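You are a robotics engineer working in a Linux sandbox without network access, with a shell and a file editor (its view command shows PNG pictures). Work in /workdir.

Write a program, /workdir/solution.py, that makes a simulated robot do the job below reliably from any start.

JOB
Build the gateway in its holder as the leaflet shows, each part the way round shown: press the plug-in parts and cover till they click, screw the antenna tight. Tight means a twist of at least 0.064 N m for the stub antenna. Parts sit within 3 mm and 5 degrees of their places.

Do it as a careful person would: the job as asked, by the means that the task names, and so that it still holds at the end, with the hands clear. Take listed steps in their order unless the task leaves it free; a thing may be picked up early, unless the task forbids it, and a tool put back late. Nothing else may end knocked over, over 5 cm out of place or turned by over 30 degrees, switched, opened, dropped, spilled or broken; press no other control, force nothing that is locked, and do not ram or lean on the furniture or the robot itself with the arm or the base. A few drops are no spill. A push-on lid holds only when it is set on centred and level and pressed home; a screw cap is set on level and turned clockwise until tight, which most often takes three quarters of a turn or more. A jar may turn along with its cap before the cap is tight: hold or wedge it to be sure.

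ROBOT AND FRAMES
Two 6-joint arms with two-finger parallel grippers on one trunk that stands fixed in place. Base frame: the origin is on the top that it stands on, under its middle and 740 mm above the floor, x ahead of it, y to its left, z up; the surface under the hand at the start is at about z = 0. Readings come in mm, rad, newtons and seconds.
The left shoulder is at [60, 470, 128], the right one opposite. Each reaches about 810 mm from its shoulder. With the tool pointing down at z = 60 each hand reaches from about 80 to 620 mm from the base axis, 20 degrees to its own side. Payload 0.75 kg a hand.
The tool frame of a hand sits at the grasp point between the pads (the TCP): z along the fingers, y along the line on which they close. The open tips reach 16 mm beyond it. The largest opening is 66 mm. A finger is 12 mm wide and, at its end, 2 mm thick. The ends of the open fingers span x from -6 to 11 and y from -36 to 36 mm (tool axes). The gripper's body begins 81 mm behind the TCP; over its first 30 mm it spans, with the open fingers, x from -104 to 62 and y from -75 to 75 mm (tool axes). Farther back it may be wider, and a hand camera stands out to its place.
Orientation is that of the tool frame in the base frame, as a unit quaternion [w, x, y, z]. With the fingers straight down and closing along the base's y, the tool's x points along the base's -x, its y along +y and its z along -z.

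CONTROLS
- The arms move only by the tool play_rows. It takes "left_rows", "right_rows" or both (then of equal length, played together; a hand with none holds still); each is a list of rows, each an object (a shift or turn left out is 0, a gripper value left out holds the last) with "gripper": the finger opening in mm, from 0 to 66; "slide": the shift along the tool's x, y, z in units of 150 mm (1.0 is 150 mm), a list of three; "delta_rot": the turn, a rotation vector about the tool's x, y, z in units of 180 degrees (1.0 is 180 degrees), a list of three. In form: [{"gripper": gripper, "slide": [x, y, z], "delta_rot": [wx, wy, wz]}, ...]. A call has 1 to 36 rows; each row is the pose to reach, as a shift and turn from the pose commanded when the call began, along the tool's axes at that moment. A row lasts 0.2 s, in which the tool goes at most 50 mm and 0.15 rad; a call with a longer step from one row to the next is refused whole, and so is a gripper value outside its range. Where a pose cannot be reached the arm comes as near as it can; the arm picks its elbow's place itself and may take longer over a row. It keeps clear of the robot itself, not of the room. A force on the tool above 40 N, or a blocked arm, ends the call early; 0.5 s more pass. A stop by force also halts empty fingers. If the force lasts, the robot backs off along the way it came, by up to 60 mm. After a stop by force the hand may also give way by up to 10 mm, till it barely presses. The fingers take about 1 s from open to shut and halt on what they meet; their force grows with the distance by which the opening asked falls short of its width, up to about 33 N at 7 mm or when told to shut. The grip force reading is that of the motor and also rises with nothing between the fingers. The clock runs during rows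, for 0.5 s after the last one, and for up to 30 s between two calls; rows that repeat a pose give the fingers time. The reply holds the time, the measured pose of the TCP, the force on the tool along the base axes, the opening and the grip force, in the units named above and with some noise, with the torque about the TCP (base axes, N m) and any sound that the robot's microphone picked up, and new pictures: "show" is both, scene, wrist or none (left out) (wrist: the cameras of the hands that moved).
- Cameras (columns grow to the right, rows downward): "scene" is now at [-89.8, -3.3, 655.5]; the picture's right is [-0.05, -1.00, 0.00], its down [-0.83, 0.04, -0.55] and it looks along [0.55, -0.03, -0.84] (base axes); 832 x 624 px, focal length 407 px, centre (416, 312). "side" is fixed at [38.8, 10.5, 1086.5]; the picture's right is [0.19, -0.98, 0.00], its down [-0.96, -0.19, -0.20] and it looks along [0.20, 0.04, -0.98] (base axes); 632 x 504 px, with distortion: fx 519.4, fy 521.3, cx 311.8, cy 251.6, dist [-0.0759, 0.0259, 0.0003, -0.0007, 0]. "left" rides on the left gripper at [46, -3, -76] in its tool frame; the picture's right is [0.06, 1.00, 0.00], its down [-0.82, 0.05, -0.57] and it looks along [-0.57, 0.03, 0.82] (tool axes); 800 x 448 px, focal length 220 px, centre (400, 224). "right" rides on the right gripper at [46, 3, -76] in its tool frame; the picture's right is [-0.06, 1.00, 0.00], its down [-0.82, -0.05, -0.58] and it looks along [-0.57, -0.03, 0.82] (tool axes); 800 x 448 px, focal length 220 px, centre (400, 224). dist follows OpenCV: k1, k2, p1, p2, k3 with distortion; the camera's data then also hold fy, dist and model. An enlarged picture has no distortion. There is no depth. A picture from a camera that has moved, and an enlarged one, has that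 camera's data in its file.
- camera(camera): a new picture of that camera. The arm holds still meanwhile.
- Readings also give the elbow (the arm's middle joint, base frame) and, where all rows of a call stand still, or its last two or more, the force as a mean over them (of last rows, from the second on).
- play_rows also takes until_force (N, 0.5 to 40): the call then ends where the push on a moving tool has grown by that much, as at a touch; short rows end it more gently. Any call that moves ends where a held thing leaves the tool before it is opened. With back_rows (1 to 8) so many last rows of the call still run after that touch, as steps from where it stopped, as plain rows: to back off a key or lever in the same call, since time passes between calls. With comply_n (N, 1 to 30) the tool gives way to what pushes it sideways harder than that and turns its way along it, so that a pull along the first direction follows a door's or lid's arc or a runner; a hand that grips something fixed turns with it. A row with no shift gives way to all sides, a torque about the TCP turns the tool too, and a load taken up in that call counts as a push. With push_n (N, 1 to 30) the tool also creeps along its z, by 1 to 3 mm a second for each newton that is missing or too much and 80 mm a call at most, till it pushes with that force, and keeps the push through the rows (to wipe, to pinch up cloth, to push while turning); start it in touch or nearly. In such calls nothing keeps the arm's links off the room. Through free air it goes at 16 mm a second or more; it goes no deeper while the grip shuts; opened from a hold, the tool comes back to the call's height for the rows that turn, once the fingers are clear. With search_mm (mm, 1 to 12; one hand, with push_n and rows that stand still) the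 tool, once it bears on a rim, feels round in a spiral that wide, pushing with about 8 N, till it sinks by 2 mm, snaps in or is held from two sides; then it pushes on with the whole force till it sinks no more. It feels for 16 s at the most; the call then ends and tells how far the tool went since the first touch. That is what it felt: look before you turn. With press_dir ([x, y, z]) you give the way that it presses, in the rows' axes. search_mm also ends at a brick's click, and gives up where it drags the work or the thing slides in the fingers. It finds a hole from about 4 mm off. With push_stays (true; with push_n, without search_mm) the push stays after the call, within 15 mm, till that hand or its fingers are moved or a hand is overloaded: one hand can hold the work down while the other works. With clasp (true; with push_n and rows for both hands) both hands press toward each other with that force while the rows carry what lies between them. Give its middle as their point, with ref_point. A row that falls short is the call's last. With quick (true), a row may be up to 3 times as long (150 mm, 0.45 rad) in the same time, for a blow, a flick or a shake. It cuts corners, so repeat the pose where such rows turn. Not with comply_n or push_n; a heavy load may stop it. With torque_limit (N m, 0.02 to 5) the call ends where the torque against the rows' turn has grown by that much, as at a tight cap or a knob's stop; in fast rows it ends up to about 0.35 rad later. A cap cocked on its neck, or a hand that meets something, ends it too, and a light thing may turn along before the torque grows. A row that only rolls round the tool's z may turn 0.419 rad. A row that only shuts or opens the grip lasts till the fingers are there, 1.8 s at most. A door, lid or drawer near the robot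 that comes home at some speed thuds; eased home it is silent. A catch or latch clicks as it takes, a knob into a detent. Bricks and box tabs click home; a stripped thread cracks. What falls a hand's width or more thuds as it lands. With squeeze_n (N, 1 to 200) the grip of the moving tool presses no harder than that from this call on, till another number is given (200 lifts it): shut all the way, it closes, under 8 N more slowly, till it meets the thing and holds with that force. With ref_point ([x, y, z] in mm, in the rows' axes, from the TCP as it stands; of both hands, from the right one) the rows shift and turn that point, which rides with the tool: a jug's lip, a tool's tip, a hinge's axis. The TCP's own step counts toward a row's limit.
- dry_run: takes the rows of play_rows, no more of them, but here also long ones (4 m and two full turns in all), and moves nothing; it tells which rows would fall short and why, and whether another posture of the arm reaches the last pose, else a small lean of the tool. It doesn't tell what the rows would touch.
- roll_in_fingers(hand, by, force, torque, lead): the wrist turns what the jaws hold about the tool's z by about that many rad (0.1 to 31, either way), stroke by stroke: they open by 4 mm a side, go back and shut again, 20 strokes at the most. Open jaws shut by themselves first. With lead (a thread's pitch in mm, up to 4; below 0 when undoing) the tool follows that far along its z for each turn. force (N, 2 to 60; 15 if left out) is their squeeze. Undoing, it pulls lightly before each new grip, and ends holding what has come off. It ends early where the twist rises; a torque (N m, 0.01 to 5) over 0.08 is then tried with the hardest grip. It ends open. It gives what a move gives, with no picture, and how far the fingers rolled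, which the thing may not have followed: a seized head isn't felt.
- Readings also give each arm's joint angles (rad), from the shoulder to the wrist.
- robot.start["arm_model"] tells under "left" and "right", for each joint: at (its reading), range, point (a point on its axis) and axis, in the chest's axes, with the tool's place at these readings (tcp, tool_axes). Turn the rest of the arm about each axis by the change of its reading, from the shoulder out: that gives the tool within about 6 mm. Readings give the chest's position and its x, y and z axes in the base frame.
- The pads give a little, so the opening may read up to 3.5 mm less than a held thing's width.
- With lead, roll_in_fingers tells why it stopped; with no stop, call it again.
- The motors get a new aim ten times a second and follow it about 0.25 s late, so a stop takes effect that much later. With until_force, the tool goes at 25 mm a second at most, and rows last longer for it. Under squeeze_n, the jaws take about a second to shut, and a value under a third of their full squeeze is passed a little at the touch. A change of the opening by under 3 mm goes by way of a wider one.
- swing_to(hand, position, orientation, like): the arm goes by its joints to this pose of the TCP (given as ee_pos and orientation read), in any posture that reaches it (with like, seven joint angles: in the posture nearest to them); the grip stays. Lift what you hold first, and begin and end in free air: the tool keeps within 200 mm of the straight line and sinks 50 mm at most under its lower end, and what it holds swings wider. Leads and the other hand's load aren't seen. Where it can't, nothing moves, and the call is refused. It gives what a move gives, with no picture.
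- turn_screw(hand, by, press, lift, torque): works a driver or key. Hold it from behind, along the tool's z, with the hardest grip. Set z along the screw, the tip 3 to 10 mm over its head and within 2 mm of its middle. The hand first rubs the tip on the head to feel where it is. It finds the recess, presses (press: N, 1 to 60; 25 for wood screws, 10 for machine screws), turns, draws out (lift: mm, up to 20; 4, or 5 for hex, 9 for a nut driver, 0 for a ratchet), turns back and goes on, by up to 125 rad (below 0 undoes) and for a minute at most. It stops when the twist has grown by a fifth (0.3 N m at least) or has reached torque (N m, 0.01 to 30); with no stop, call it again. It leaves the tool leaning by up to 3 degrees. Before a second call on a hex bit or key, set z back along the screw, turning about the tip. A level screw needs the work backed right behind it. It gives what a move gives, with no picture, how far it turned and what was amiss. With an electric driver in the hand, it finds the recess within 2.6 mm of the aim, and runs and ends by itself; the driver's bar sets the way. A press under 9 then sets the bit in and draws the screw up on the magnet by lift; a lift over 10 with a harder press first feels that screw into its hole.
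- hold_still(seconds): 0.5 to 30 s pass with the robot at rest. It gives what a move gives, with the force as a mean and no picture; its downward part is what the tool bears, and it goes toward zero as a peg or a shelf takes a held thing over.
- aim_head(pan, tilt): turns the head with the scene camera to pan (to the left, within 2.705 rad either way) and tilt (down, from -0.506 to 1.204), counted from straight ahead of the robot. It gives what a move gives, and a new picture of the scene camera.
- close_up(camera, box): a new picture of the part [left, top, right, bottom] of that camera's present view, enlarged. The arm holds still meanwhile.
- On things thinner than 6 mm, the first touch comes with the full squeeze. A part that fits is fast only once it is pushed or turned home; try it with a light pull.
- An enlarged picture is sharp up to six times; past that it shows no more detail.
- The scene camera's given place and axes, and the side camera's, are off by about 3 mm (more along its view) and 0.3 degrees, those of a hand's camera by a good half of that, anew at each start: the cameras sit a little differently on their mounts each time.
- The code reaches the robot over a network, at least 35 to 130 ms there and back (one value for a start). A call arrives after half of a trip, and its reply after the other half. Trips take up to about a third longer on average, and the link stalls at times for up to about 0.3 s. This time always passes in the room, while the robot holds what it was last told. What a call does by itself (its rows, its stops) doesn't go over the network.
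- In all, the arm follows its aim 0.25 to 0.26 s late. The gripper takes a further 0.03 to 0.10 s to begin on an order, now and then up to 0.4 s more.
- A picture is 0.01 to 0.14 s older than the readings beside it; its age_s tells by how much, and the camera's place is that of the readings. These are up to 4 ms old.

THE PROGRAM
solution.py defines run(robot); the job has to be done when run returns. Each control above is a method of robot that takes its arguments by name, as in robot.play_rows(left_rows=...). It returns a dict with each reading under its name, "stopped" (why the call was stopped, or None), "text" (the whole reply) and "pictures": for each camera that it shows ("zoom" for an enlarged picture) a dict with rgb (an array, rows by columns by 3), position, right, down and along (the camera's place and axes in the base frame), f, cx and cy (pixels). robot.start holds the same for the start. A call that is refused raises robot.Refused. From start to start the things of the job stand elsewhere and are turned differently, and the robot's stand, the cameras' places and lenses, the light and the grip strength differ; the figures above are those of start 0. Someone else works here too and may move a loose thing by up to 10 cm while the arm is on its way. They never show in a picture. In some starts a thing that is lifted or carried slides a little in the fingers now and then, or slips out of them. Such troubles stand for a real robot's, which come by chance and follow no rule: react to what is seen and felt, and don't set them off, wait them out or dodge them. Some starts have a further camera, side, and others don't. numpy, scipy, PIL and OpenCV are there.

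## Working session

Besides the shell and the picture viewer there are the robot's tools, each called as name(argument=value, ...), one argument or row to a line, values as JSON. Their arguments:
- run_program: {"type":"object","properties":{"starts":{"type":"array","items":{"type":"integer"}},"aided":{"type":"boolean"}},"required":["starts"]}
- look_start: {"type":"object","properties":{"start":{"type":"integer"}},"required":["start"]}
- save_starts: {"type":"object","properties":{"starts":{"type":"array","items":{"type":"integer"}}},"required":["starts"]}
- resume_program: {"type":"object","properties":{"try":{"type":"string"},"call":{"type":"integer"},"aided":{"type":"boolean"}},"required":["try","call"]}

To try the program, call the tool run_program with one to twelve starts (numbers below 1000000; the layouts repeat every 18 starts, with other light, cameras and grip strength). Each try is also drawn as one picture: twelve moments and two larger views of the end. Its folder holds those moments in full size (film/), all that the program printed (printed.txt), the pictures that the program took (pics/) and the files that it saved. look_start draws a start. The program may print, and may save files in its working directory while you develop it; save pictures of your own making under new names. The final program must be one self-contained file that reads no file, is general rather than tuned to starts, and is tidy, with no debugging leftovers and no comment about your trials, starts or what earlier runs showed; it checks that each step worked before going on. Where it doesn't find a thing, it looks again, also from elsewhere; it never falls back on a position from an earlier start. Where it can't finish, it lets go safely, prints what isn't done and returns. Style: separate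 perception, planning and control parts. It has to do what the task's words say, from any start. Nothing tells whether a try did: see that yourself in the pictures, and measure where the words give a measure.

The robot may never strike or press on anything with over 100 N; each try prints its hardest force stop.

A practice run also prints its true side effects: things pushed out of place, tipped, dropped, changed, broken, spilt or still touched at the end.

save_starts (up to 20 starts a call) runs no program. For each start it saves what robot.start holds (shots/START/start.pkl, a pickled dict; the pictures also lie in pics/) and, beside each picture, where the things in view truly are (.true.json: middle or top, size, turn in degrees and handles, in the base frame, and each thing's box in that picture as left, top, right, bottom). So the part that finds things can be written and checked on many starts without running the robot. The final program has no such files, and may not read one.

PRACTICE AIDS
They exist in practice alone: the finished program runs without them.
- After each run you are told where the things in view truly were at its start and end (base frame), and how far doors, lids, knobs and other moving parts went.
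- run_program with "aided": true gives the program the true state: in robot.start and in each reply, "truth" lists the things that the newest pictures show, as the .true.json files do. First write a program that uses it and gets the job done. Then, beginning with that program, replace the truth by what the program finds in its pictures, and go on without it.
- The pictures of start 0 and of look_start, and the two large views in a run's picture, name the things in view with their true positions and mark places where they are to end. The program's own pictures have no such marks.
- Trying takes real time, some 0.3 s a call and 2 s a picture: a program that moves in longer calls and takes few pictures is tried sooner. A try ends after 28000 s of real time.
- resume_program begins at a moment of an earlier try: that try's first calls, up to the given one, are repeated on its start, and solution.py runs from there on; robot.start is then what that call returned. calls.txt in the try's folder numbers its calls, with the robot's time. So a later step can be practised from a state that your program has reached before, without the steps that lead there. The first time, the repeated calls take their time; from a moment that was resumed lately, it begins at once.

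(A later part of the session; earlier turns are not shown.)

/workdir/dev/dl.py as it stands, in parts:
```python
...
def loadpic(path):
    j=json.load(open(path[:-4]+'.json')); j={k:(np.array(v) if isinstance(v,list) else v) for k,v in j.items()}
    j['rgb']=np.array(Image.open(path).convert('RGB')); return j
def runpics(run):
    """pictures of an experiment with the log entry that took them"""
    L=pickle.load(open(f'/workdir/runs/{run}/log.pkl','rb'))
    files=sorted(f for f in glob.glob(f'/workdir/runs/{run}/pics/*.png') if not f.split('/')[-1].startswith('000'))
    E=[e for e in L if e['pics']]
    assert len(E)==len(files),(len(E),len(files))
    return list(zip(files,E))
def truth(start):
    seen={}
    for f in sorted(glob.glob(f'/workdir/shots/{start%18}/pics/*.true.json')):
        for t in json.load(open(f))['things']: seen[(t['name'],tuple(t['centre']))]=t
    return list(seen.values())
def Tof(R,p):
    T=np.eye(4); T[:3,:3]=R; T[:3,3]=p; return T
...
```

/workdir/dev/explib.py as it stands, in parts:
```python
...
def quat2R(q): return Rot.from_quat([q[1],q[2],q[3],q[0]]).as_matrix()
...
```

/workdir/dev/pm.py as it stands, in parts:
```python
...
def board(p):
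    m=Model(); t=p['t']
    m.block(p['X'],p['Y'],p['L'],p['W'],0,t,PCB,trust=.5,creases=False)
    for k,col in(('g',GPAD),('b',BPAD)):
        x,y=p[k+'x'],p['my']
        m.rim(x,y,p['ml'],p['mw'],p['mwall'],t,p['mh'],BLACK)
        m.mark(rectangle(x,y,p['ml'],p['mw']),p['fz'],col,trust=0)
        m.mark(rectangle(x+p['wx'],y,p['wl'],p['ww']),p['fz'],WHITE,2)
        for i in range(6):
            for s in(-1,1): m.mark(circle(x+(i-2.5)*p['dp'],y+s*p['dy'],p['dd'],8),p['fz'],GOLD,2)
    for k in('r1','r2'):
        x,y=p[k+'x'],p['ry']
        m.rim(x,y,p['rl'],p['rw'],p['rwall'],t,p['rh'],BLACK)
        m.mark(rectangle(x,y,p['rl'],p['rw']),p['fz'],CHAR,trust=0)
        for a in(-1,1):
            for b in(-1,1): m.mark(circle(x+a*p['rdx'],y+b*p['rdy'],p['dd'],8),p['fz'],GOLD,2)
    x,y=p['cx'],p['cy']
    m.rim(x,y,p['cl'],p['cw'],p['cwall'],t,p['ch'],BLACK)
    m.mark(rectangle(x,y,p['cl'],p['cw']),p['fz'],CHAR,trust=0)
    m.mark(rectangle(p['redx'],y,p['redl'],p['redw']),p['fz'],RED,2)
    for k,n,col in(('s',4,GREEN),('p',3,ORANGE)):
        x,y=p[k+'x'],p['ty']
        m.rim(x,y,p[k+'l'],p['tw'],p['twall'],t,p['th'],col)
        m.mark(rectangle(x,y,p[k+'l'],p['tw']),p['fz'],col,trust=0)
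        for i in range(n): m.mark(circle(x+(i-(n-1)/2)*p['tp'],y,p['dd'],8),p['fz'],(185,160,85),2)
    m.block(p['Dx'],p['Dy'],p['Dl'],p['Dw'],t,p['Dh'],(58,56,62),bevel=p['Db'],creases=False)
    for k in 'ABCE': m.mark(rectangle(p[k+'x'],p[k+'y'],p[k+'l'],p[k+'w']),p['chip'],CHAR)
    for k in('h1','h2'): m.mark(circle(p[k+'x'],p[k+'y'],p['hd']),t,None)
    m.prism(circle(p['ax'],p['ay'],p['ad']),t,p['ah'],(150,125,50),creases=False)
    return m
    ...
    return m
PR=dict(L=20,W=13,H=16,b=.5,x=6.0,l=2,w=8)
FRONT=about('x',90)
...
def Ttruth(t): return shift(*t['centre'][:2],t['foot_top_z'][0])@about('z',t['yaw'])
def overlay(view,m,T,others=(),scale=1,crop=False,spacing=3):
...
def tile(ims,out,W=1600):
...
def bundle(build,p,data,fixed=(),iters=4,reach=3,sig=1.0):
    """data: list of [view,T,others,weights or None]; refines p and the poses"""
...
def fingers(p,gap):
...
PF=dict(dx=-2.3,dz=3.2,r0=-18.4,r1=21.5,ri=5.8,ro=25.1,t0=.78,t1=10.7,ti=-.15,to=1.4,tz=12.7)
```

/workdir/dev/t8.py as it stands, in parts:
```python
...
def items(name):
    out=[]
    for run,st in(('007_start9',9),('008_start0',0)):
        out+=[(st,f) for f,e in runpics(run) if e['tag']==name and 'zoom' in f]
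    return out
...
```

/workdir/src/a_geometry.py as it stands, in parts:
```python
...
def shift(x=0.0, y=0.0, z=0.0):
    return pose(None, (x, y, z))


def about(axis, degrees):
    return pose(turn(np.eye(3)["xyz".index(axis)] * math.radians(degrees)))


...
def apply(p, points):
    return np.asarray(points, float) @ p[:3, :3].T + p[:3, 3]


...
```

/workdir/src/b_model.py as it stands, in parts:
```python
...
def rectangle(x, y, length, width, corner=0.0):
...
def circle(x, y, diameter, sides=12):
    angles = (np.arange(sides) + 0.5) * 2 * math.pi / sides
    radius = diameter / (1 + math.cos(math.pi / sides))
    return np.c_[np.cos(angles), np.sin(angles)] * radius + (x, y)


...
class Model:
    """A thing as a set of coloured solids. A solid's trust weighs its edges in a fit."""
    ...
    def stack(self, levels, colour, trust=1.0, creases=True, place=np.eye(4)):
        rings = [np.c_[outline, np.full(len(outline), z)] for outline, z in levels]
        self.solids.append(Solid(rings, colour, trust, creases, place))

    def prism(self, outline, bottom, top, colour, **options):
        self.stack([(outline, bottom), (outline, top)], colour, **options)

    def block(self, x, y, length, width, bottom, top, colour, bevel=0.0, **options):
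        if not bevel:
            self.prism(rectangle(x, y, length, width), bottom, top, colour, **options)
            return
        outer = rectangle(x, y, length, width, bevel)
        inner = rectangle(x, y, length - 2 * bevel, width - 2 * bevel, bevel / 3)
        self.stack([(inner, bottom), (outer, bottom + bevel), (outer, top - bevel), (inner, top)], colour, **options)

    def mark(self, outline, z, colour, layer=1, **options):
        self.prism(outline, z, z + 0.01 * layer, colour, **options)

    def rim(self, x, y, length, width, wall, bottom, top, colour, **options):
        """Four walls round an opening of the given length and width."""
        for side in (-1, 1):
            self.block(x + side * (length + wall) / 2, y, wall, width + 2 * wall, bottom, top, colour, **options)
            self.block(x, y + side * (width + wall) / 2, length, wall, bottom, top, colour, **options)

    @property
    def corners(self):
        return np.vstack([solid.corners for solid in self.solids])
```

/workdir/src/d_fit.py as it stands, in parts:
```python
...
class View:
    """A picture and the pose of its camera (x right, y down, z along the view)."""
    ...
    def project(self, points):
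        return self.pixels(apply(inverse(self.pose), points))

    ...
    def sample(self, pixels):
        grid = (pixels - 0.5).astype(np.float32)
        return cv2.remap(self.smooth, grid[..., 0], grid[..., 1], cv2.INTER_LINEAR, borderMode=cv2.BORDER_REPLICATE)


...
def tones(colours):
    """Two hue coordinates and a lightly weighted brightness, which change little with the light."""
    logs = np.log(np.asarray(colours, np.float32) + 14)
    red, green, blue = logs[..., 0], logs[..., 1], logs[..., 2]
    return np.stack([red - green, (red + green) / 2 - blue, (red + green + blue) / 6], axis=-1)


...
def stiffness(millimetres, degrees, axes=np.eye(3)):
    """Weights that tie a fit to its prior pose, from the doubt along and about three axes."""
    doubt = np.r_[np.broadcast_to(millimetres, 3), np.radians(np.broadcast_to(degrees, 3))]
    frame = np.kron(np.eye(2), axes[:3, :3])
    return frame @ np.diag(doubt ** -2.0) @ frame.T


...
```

View /workdir/view/a.png

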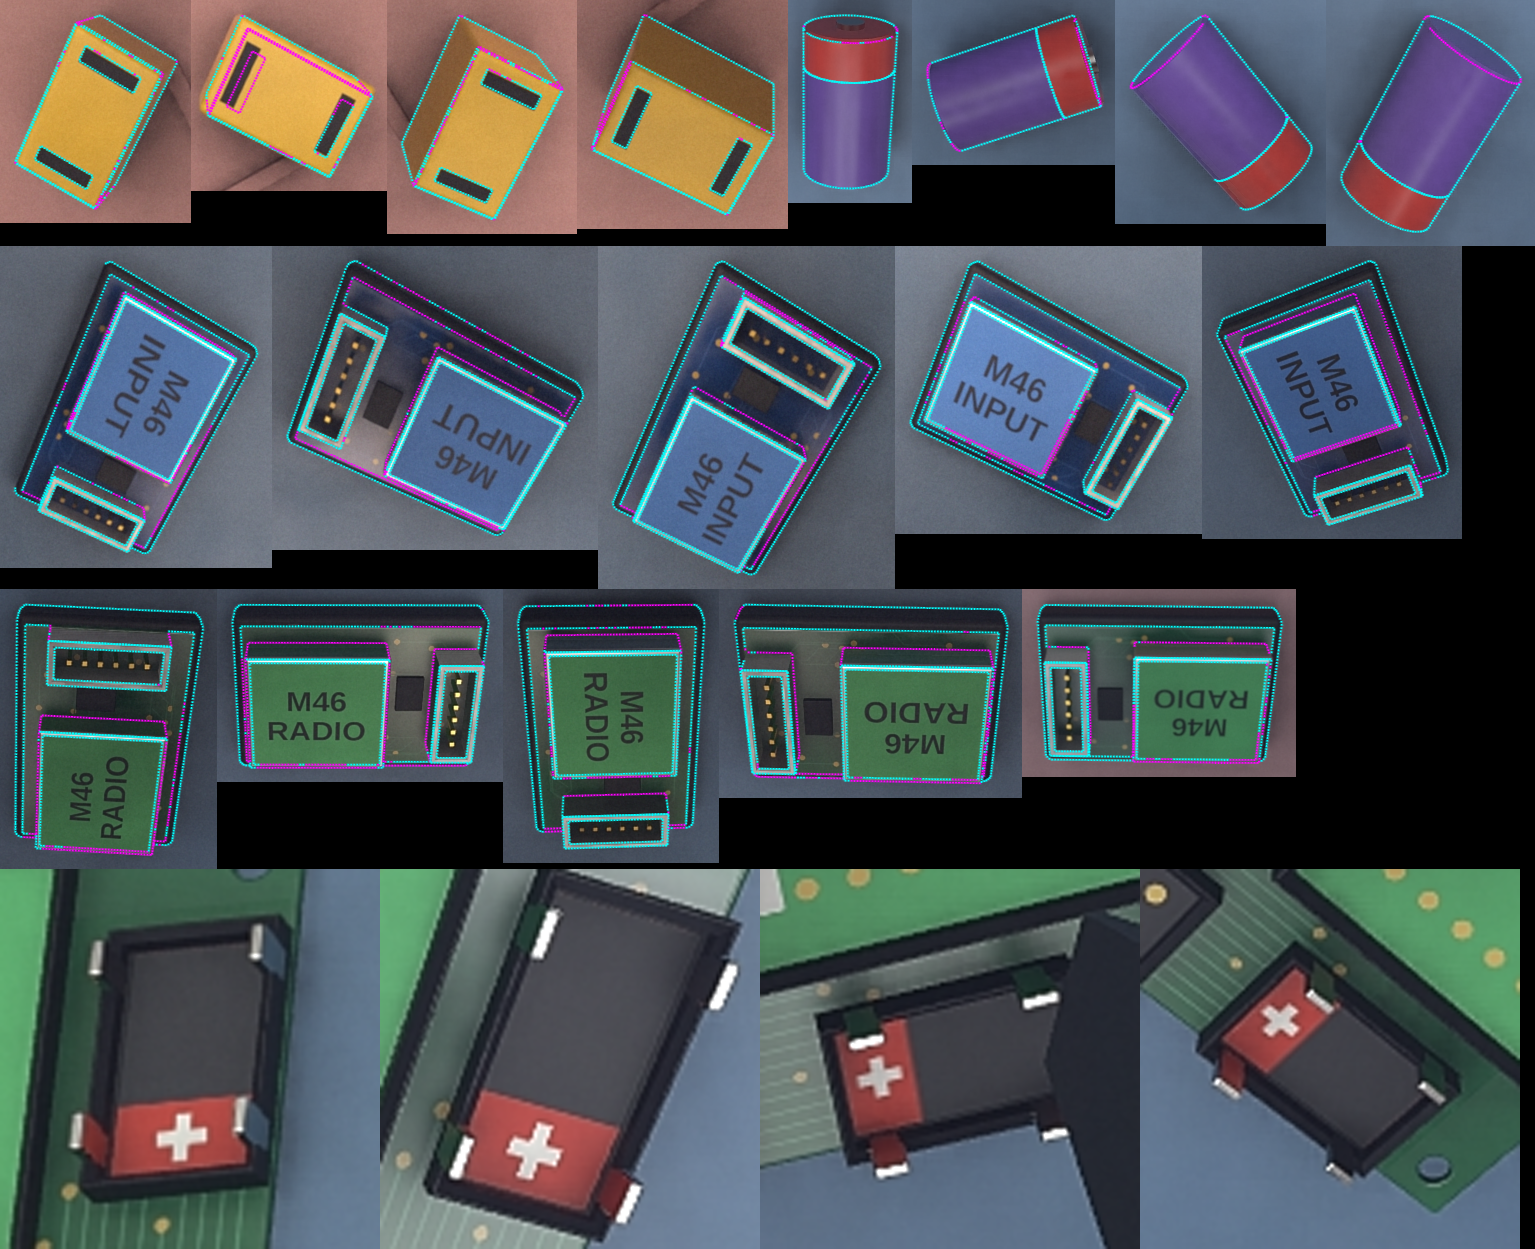

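```bash
cd /workdir/dev && python3 - <<'E'
s=open('../src/b_model.py').read()
a=s.index('    def rim(self'); b=s.index('    @property')
s=s[:a]+'''    def rim(self, x, y, length, width, wall, bottom, top, colour, chamfer=0.0, **options):
        """Four walls round an opening of the given length and width, chamfered on the inside."""
        levels = [(wall, bottom), (wall, top)]
        if chamfer:
            levels = [(wall, bottom), (wall, top - chamfer), (wall - chamfer, top)]
        for side in (-1, 1):
            self.stack([(rectangle(x + side * (length / 2 + wall - thick / 2), y, thick, width + 2 * wall), z)
                        for thick, z in levels], colour, **options)
            self.stack([(rectangle(x, y + side * (width / 2 + wall - thick / 2), length + 2 * wall, thick), z)
                        for thick, z in levels], colour, **options)

'''+s[b:]
open('../src/b_model.py','w').write(s)
s=open('pm.py').read()
s=s.replace("t,p['mh'],BLACK)","t,p['mh'],BLACK,p['mc'])").replace("t,p['rh'],BLACK)","t,p['rh'],BLACK,p['rc'])").replace("t,p['ch'],BLACK)","t,p['ch'],BLACK,p['rc'])").replace("t,p['th'],col)","t,p['th'],col,p['tc'])")
s=s.replace("    for k in 'ABCE': m.mark(rectangle(p[k+'x'],p[k+'y'],p[k+'l'],p[k+'w']),p['chip'],CHAR)\n","")
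s=s.replace("PR=dict(L=20,W=13,H=16,b=.5,x=6.0,l=2,w=8)","PR=dict(L=20,W=12.9,H=16,b=.4,x=7.1,l=2,w=8.15)")
open('pm.py','w').write(s)
E
cat > t9.py <<'E'
from pm import *
p,data=pickle.load(open('board2.pkl','rb'))
p={k:v for k,v in p.items() if k[0] not in 'ABCE' and k!='chip'}
p.update(mc=1.3,rc=1.3,tc=1.3,mh=4.1,rh=4.4,ch=4.4,th=7.4,mwall=1.8)
T0=Ttruth([t for t in truth(0) if t['name']=='main board'][0]); T=shift(-8.8,-13.3,3)@T0@about('x',2.3)@about('z',1.9)
fg=fingers(PF,66)
for f,e in [(f,e) for f,e in runpics('008_start0') if e['tag']=='id1'][::5]+[(f,e) for f,e in runpics('008_start0') if e['tag']=='near']:
    v=View(loadpic(f)); r=e['r']; Tr=Tof(quat2R(r['left_orientation']),r['left_ee_pos']); oth=[(fg,Tr@shift(2,-2.2,-2.5))]
    ft=Fit(board(p),[(v,oth)],T,stiffness(3,1),(24,16,10,6,4,3) if e['tag']=='id1' else (16,10,6,4,3)); print(round(ft.score,2),end=' ')
    if e['tag']=='id1': T=ft.pose
    if ft.score>.5: data.append([v,ft.pose,oth,stiffness(3,1),ft.pose])
print(len(data))
p=bundle(board,p,data,fixed=('gx','t','bx','my','fz'),iters=5,reach=4); pickle.dump((p,data),open('board3.pkl','wb'))
tile([overlay(d[0],board(p),d[1],d[2],spacing=5) for d in data[-4:]],'../view/a.png')
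E
python3 t9.py; cat > t10.py <<'E'
from pm import *
rows={}
for s in range(18):
    st=pickle.load(open(f'../shots/{s}/start.pkl','rb')); v=View(st['pictures']['scene']); T=truth(s)
    g=np.stack(np.meshgrid(np.arange(50,500,15),np.arange(-350,400,15),[0]),-1).reshape(-1,3)
    tab=np.median(v.sample(v.project(g)[None])[0],0); gain=np.array([88,120,155])/tab
    def at(t,pts): return np.median(v.sample(v.project(apply(Ttruth(t),pts))[None])[0],0)*gain
    G=lambda n:[t for t in T if t['name']==n][0]
    sq=lambda x,y,a,b,z:np.stack(np.meshgrid(np.linspace(x-a,x+a,7),np.linspace(y-b,y+b,7),[z]),-1).reshape(-1,3)
    o=dict(table=tab,mat=at(G('kitting mat'),sq(0,0,80,80,6)),bpad=at(G('main board'),sq(47,-3,12,8,2)),gpad=at(G('main board'),sq(-47,-3,12,8,2)),pcb=at(G('main board'),sq(0,-30,14,4,2)),
      floor=at(G('gateway housing'),sq(0,0,50,25,3)),plate=at(G('gateway housing'),sq(0,-57,50,3,0)),leaf=at(G('gateway leaflet'),sq(0,-85,190,3,25)),
      ledge=at(G('gateway cover'),sq(0,0,5,3,38)),inp=at(G('input module'),sq(-8,0,5,5,14)),rad=at(G('radio module'),sq(-8,0,5,5,14)))
    for k,c in o.items(): rows.setdefault(k,[]).append(c)
for k,c in rows.items(): c=np.array(c); print(k,np.median(c,0),c.min(0),c.max(0),tones(c).std(0))
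E
python3 t10.py
```

```text
0.87 0.86 0.83 0.86 0.87 0.88 0.6 0.6 0.61 0.7 24
0 score 0.783 0.6 step 0.37
1 score 0.818 0.72 step 0.18
2 score 0.825 0.73 step 0.16
3 score 0.828 0.73 step 0.2
4 score 0.828 0.73 step 0.17
L=145.89(±0.07), W=76.32, ml=45.99, mw=32.01, mwall=2.05, mh=3.88, wx=19.64, wl=5.26, ww=19.34, dp=5.71, dy=8.01, dd=2.47, r1x=-7.97, r2x=28.00, ry=28.98, rl=20.11, rw=13.12, rwall=2.02, rh=3.93, rdx=5.98, rdy=2.87, cx=-44.94, cy=29.01, cl=24.98(±0.06), cw=14.39, cwall=2.18, ch=4.27(±0.09), redx=-36.43(±0.45), redl=8.22(±0.89), redw=14.13(±0.09), sx=-39.95, px=29.99, ty=-30.97, sl=21.29(±0.08), pl=15.93, tw=11.67, twall=1.54, th=7.26, tp=5.06, Dx=0.10, Dy=-2.96, Dl=22.19, Dw=27.84, Dh=20.09(±0.10), Db=0.88, h1x=-67.49(±0.10), h1y=32.86(±0.09), h2x=65.65, h2y=-31.66, hd=3.98(±0.07), ax=60.93, ay=31.93, ad=5.91, ah=28.93(±0.16), X=0.24, Y=-0.01, mc=1.34, rc=1.07, tc=1.54
table [103.52 121.55 136.83] [ 87.92 104.86 115.63] [134.74 154.9  169.66] [0.03 0.04 0.04]
mat [150.55 134.92 152.24] [143.86 130.3  149.43] [166.89 150.79 166.48] [0.   0.01 0.02]
bpad [ 88.18 145.46 231.03] [ 75.79 128.08 208.59] [100.45 161.86 249.82] [0.02 0.02 0.03]
gpad [ 92.28 176.61 127.77] [ 74.67 152.01 109.49] [105.7  197.77 142.63] [0.02 0.02 0.03]
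pcb [59.15 96.75 92.57] [39.92 62.03 65.92] [ 95.21 130.71 138.32] [0.08 0.04 0.1 ]
floor [ 77.1   89.83 105.01] [73.01 85.32 99.45] [ 86.29 100.19 115.34] [0.   0.01 0.02]
plate [126.86 145.24 162.7 ] [114.44 129.31 143.81] [156.06 177.45 194.63] [0.01 0.01 0.04]
leaf [142.01 158.52 171.64] [44.05 53.27 61.56] [170.15 190.02 205.73] [0.01 0.02 0.15]
ledge [41.47 56.8  76.53] [27.01 34.66 49.41] [53.13 70.91 95.26] [0.03 0.03 0.08]
inp [ 72.34 119.81 197.8 ] [ 66.1  109.27 180.08] [ 81.13 129.28 216.85] [0.02 0.02 0.02]
rad [ 76.58 146.9  113.11] [ 68.54 105.27  99.31] [ 95.2  177.82 135.51] [0.08 0.02 0.04]
```

View /workdir/view/a.png

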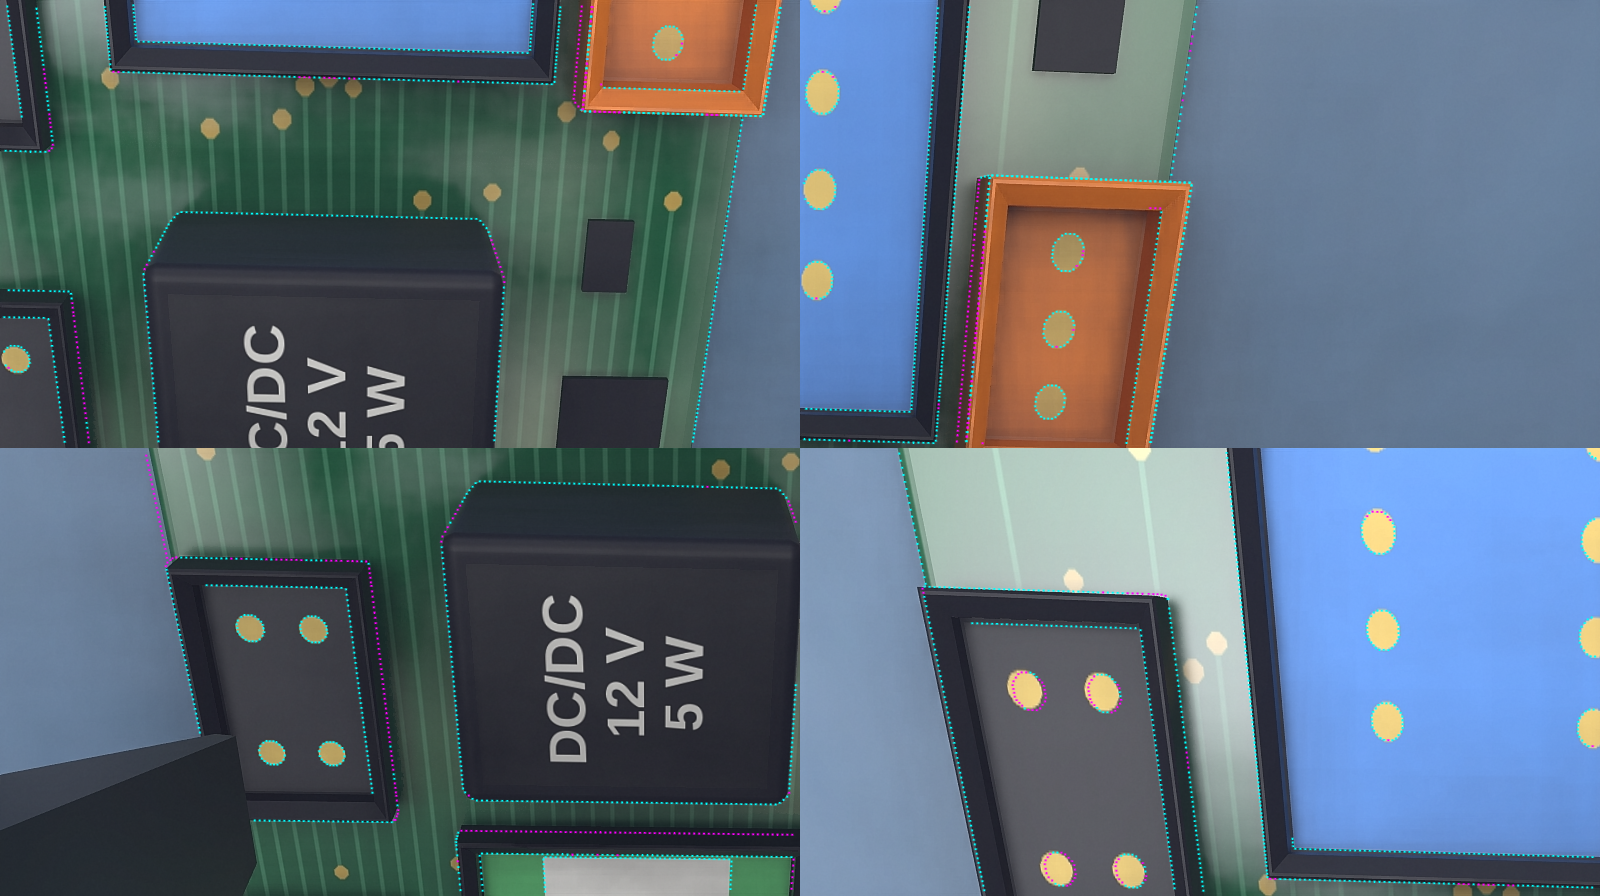

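```bash
cd /workdir/dev && cat > t11.py <<'E'
from pm import *
def wire(im,v,m,T,col=(255,255,0)):
    for s in m.solids:
        for a,b in v.project(apply(T,s.edges)):
            cv2.line(im,tuple(np.round(a).astype(int)),tuple(np.round(b).astype(int)),col,1,cv2.LINE_AA)
g=Model()
g.block(0,0,50,150,-115,-81,None); g.block(-64,0,80,50,-150,-81,None); g.block(45,0,40,44,-110,-62,None); g.block(0,0,70,70,-230,-115,None)
ims=[]
for f,e in runpics('007_start9'):
    if e['tag']=='gripper' and 'zoom' in f:
        v=View(loadpic(f)); r=e['r']; T=Tof(quat2R(r['right_orientation']),r['right_ee_pos']); im=np.clip(v.rgb*2.2,0,255).astype(np.uint8)
        wire(im,v,g,T); wire(im,v,fingers(PF,r['right_finger_gap']),T,(0,255,0)); ims.append(im)
st=pickle.load(open('../shots/4/start.pkl','rb')); v=View(st['pictures']['scene']); im=np.clip(v.rgb*1.5,0,255).astype(np.uint8)
m=Model(); m.prism(circle(0,0,110),0,8,None); m.prism(circle(0,0,50),0,500,None)
for s in(-1,1): m.prism(circle(60,470*s,230,8),0,20,None); m.prism(circle(60,470*s,150),20,80,None)
wire(im,v,m,np.eye(4))
l=Model(); l.stack([(rectangle(0,0,420,193),0),(rectangle(0,0,420,2),265)],None); wire(im,v,l,Ttruth([t for t in truth(4) if 'leaf' in t['name']][0]),(255,0,0))
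ims.append(im); tile(ims,'../view/a.png',1700)
E
python3 t11.py
```

```text
(no output)
```

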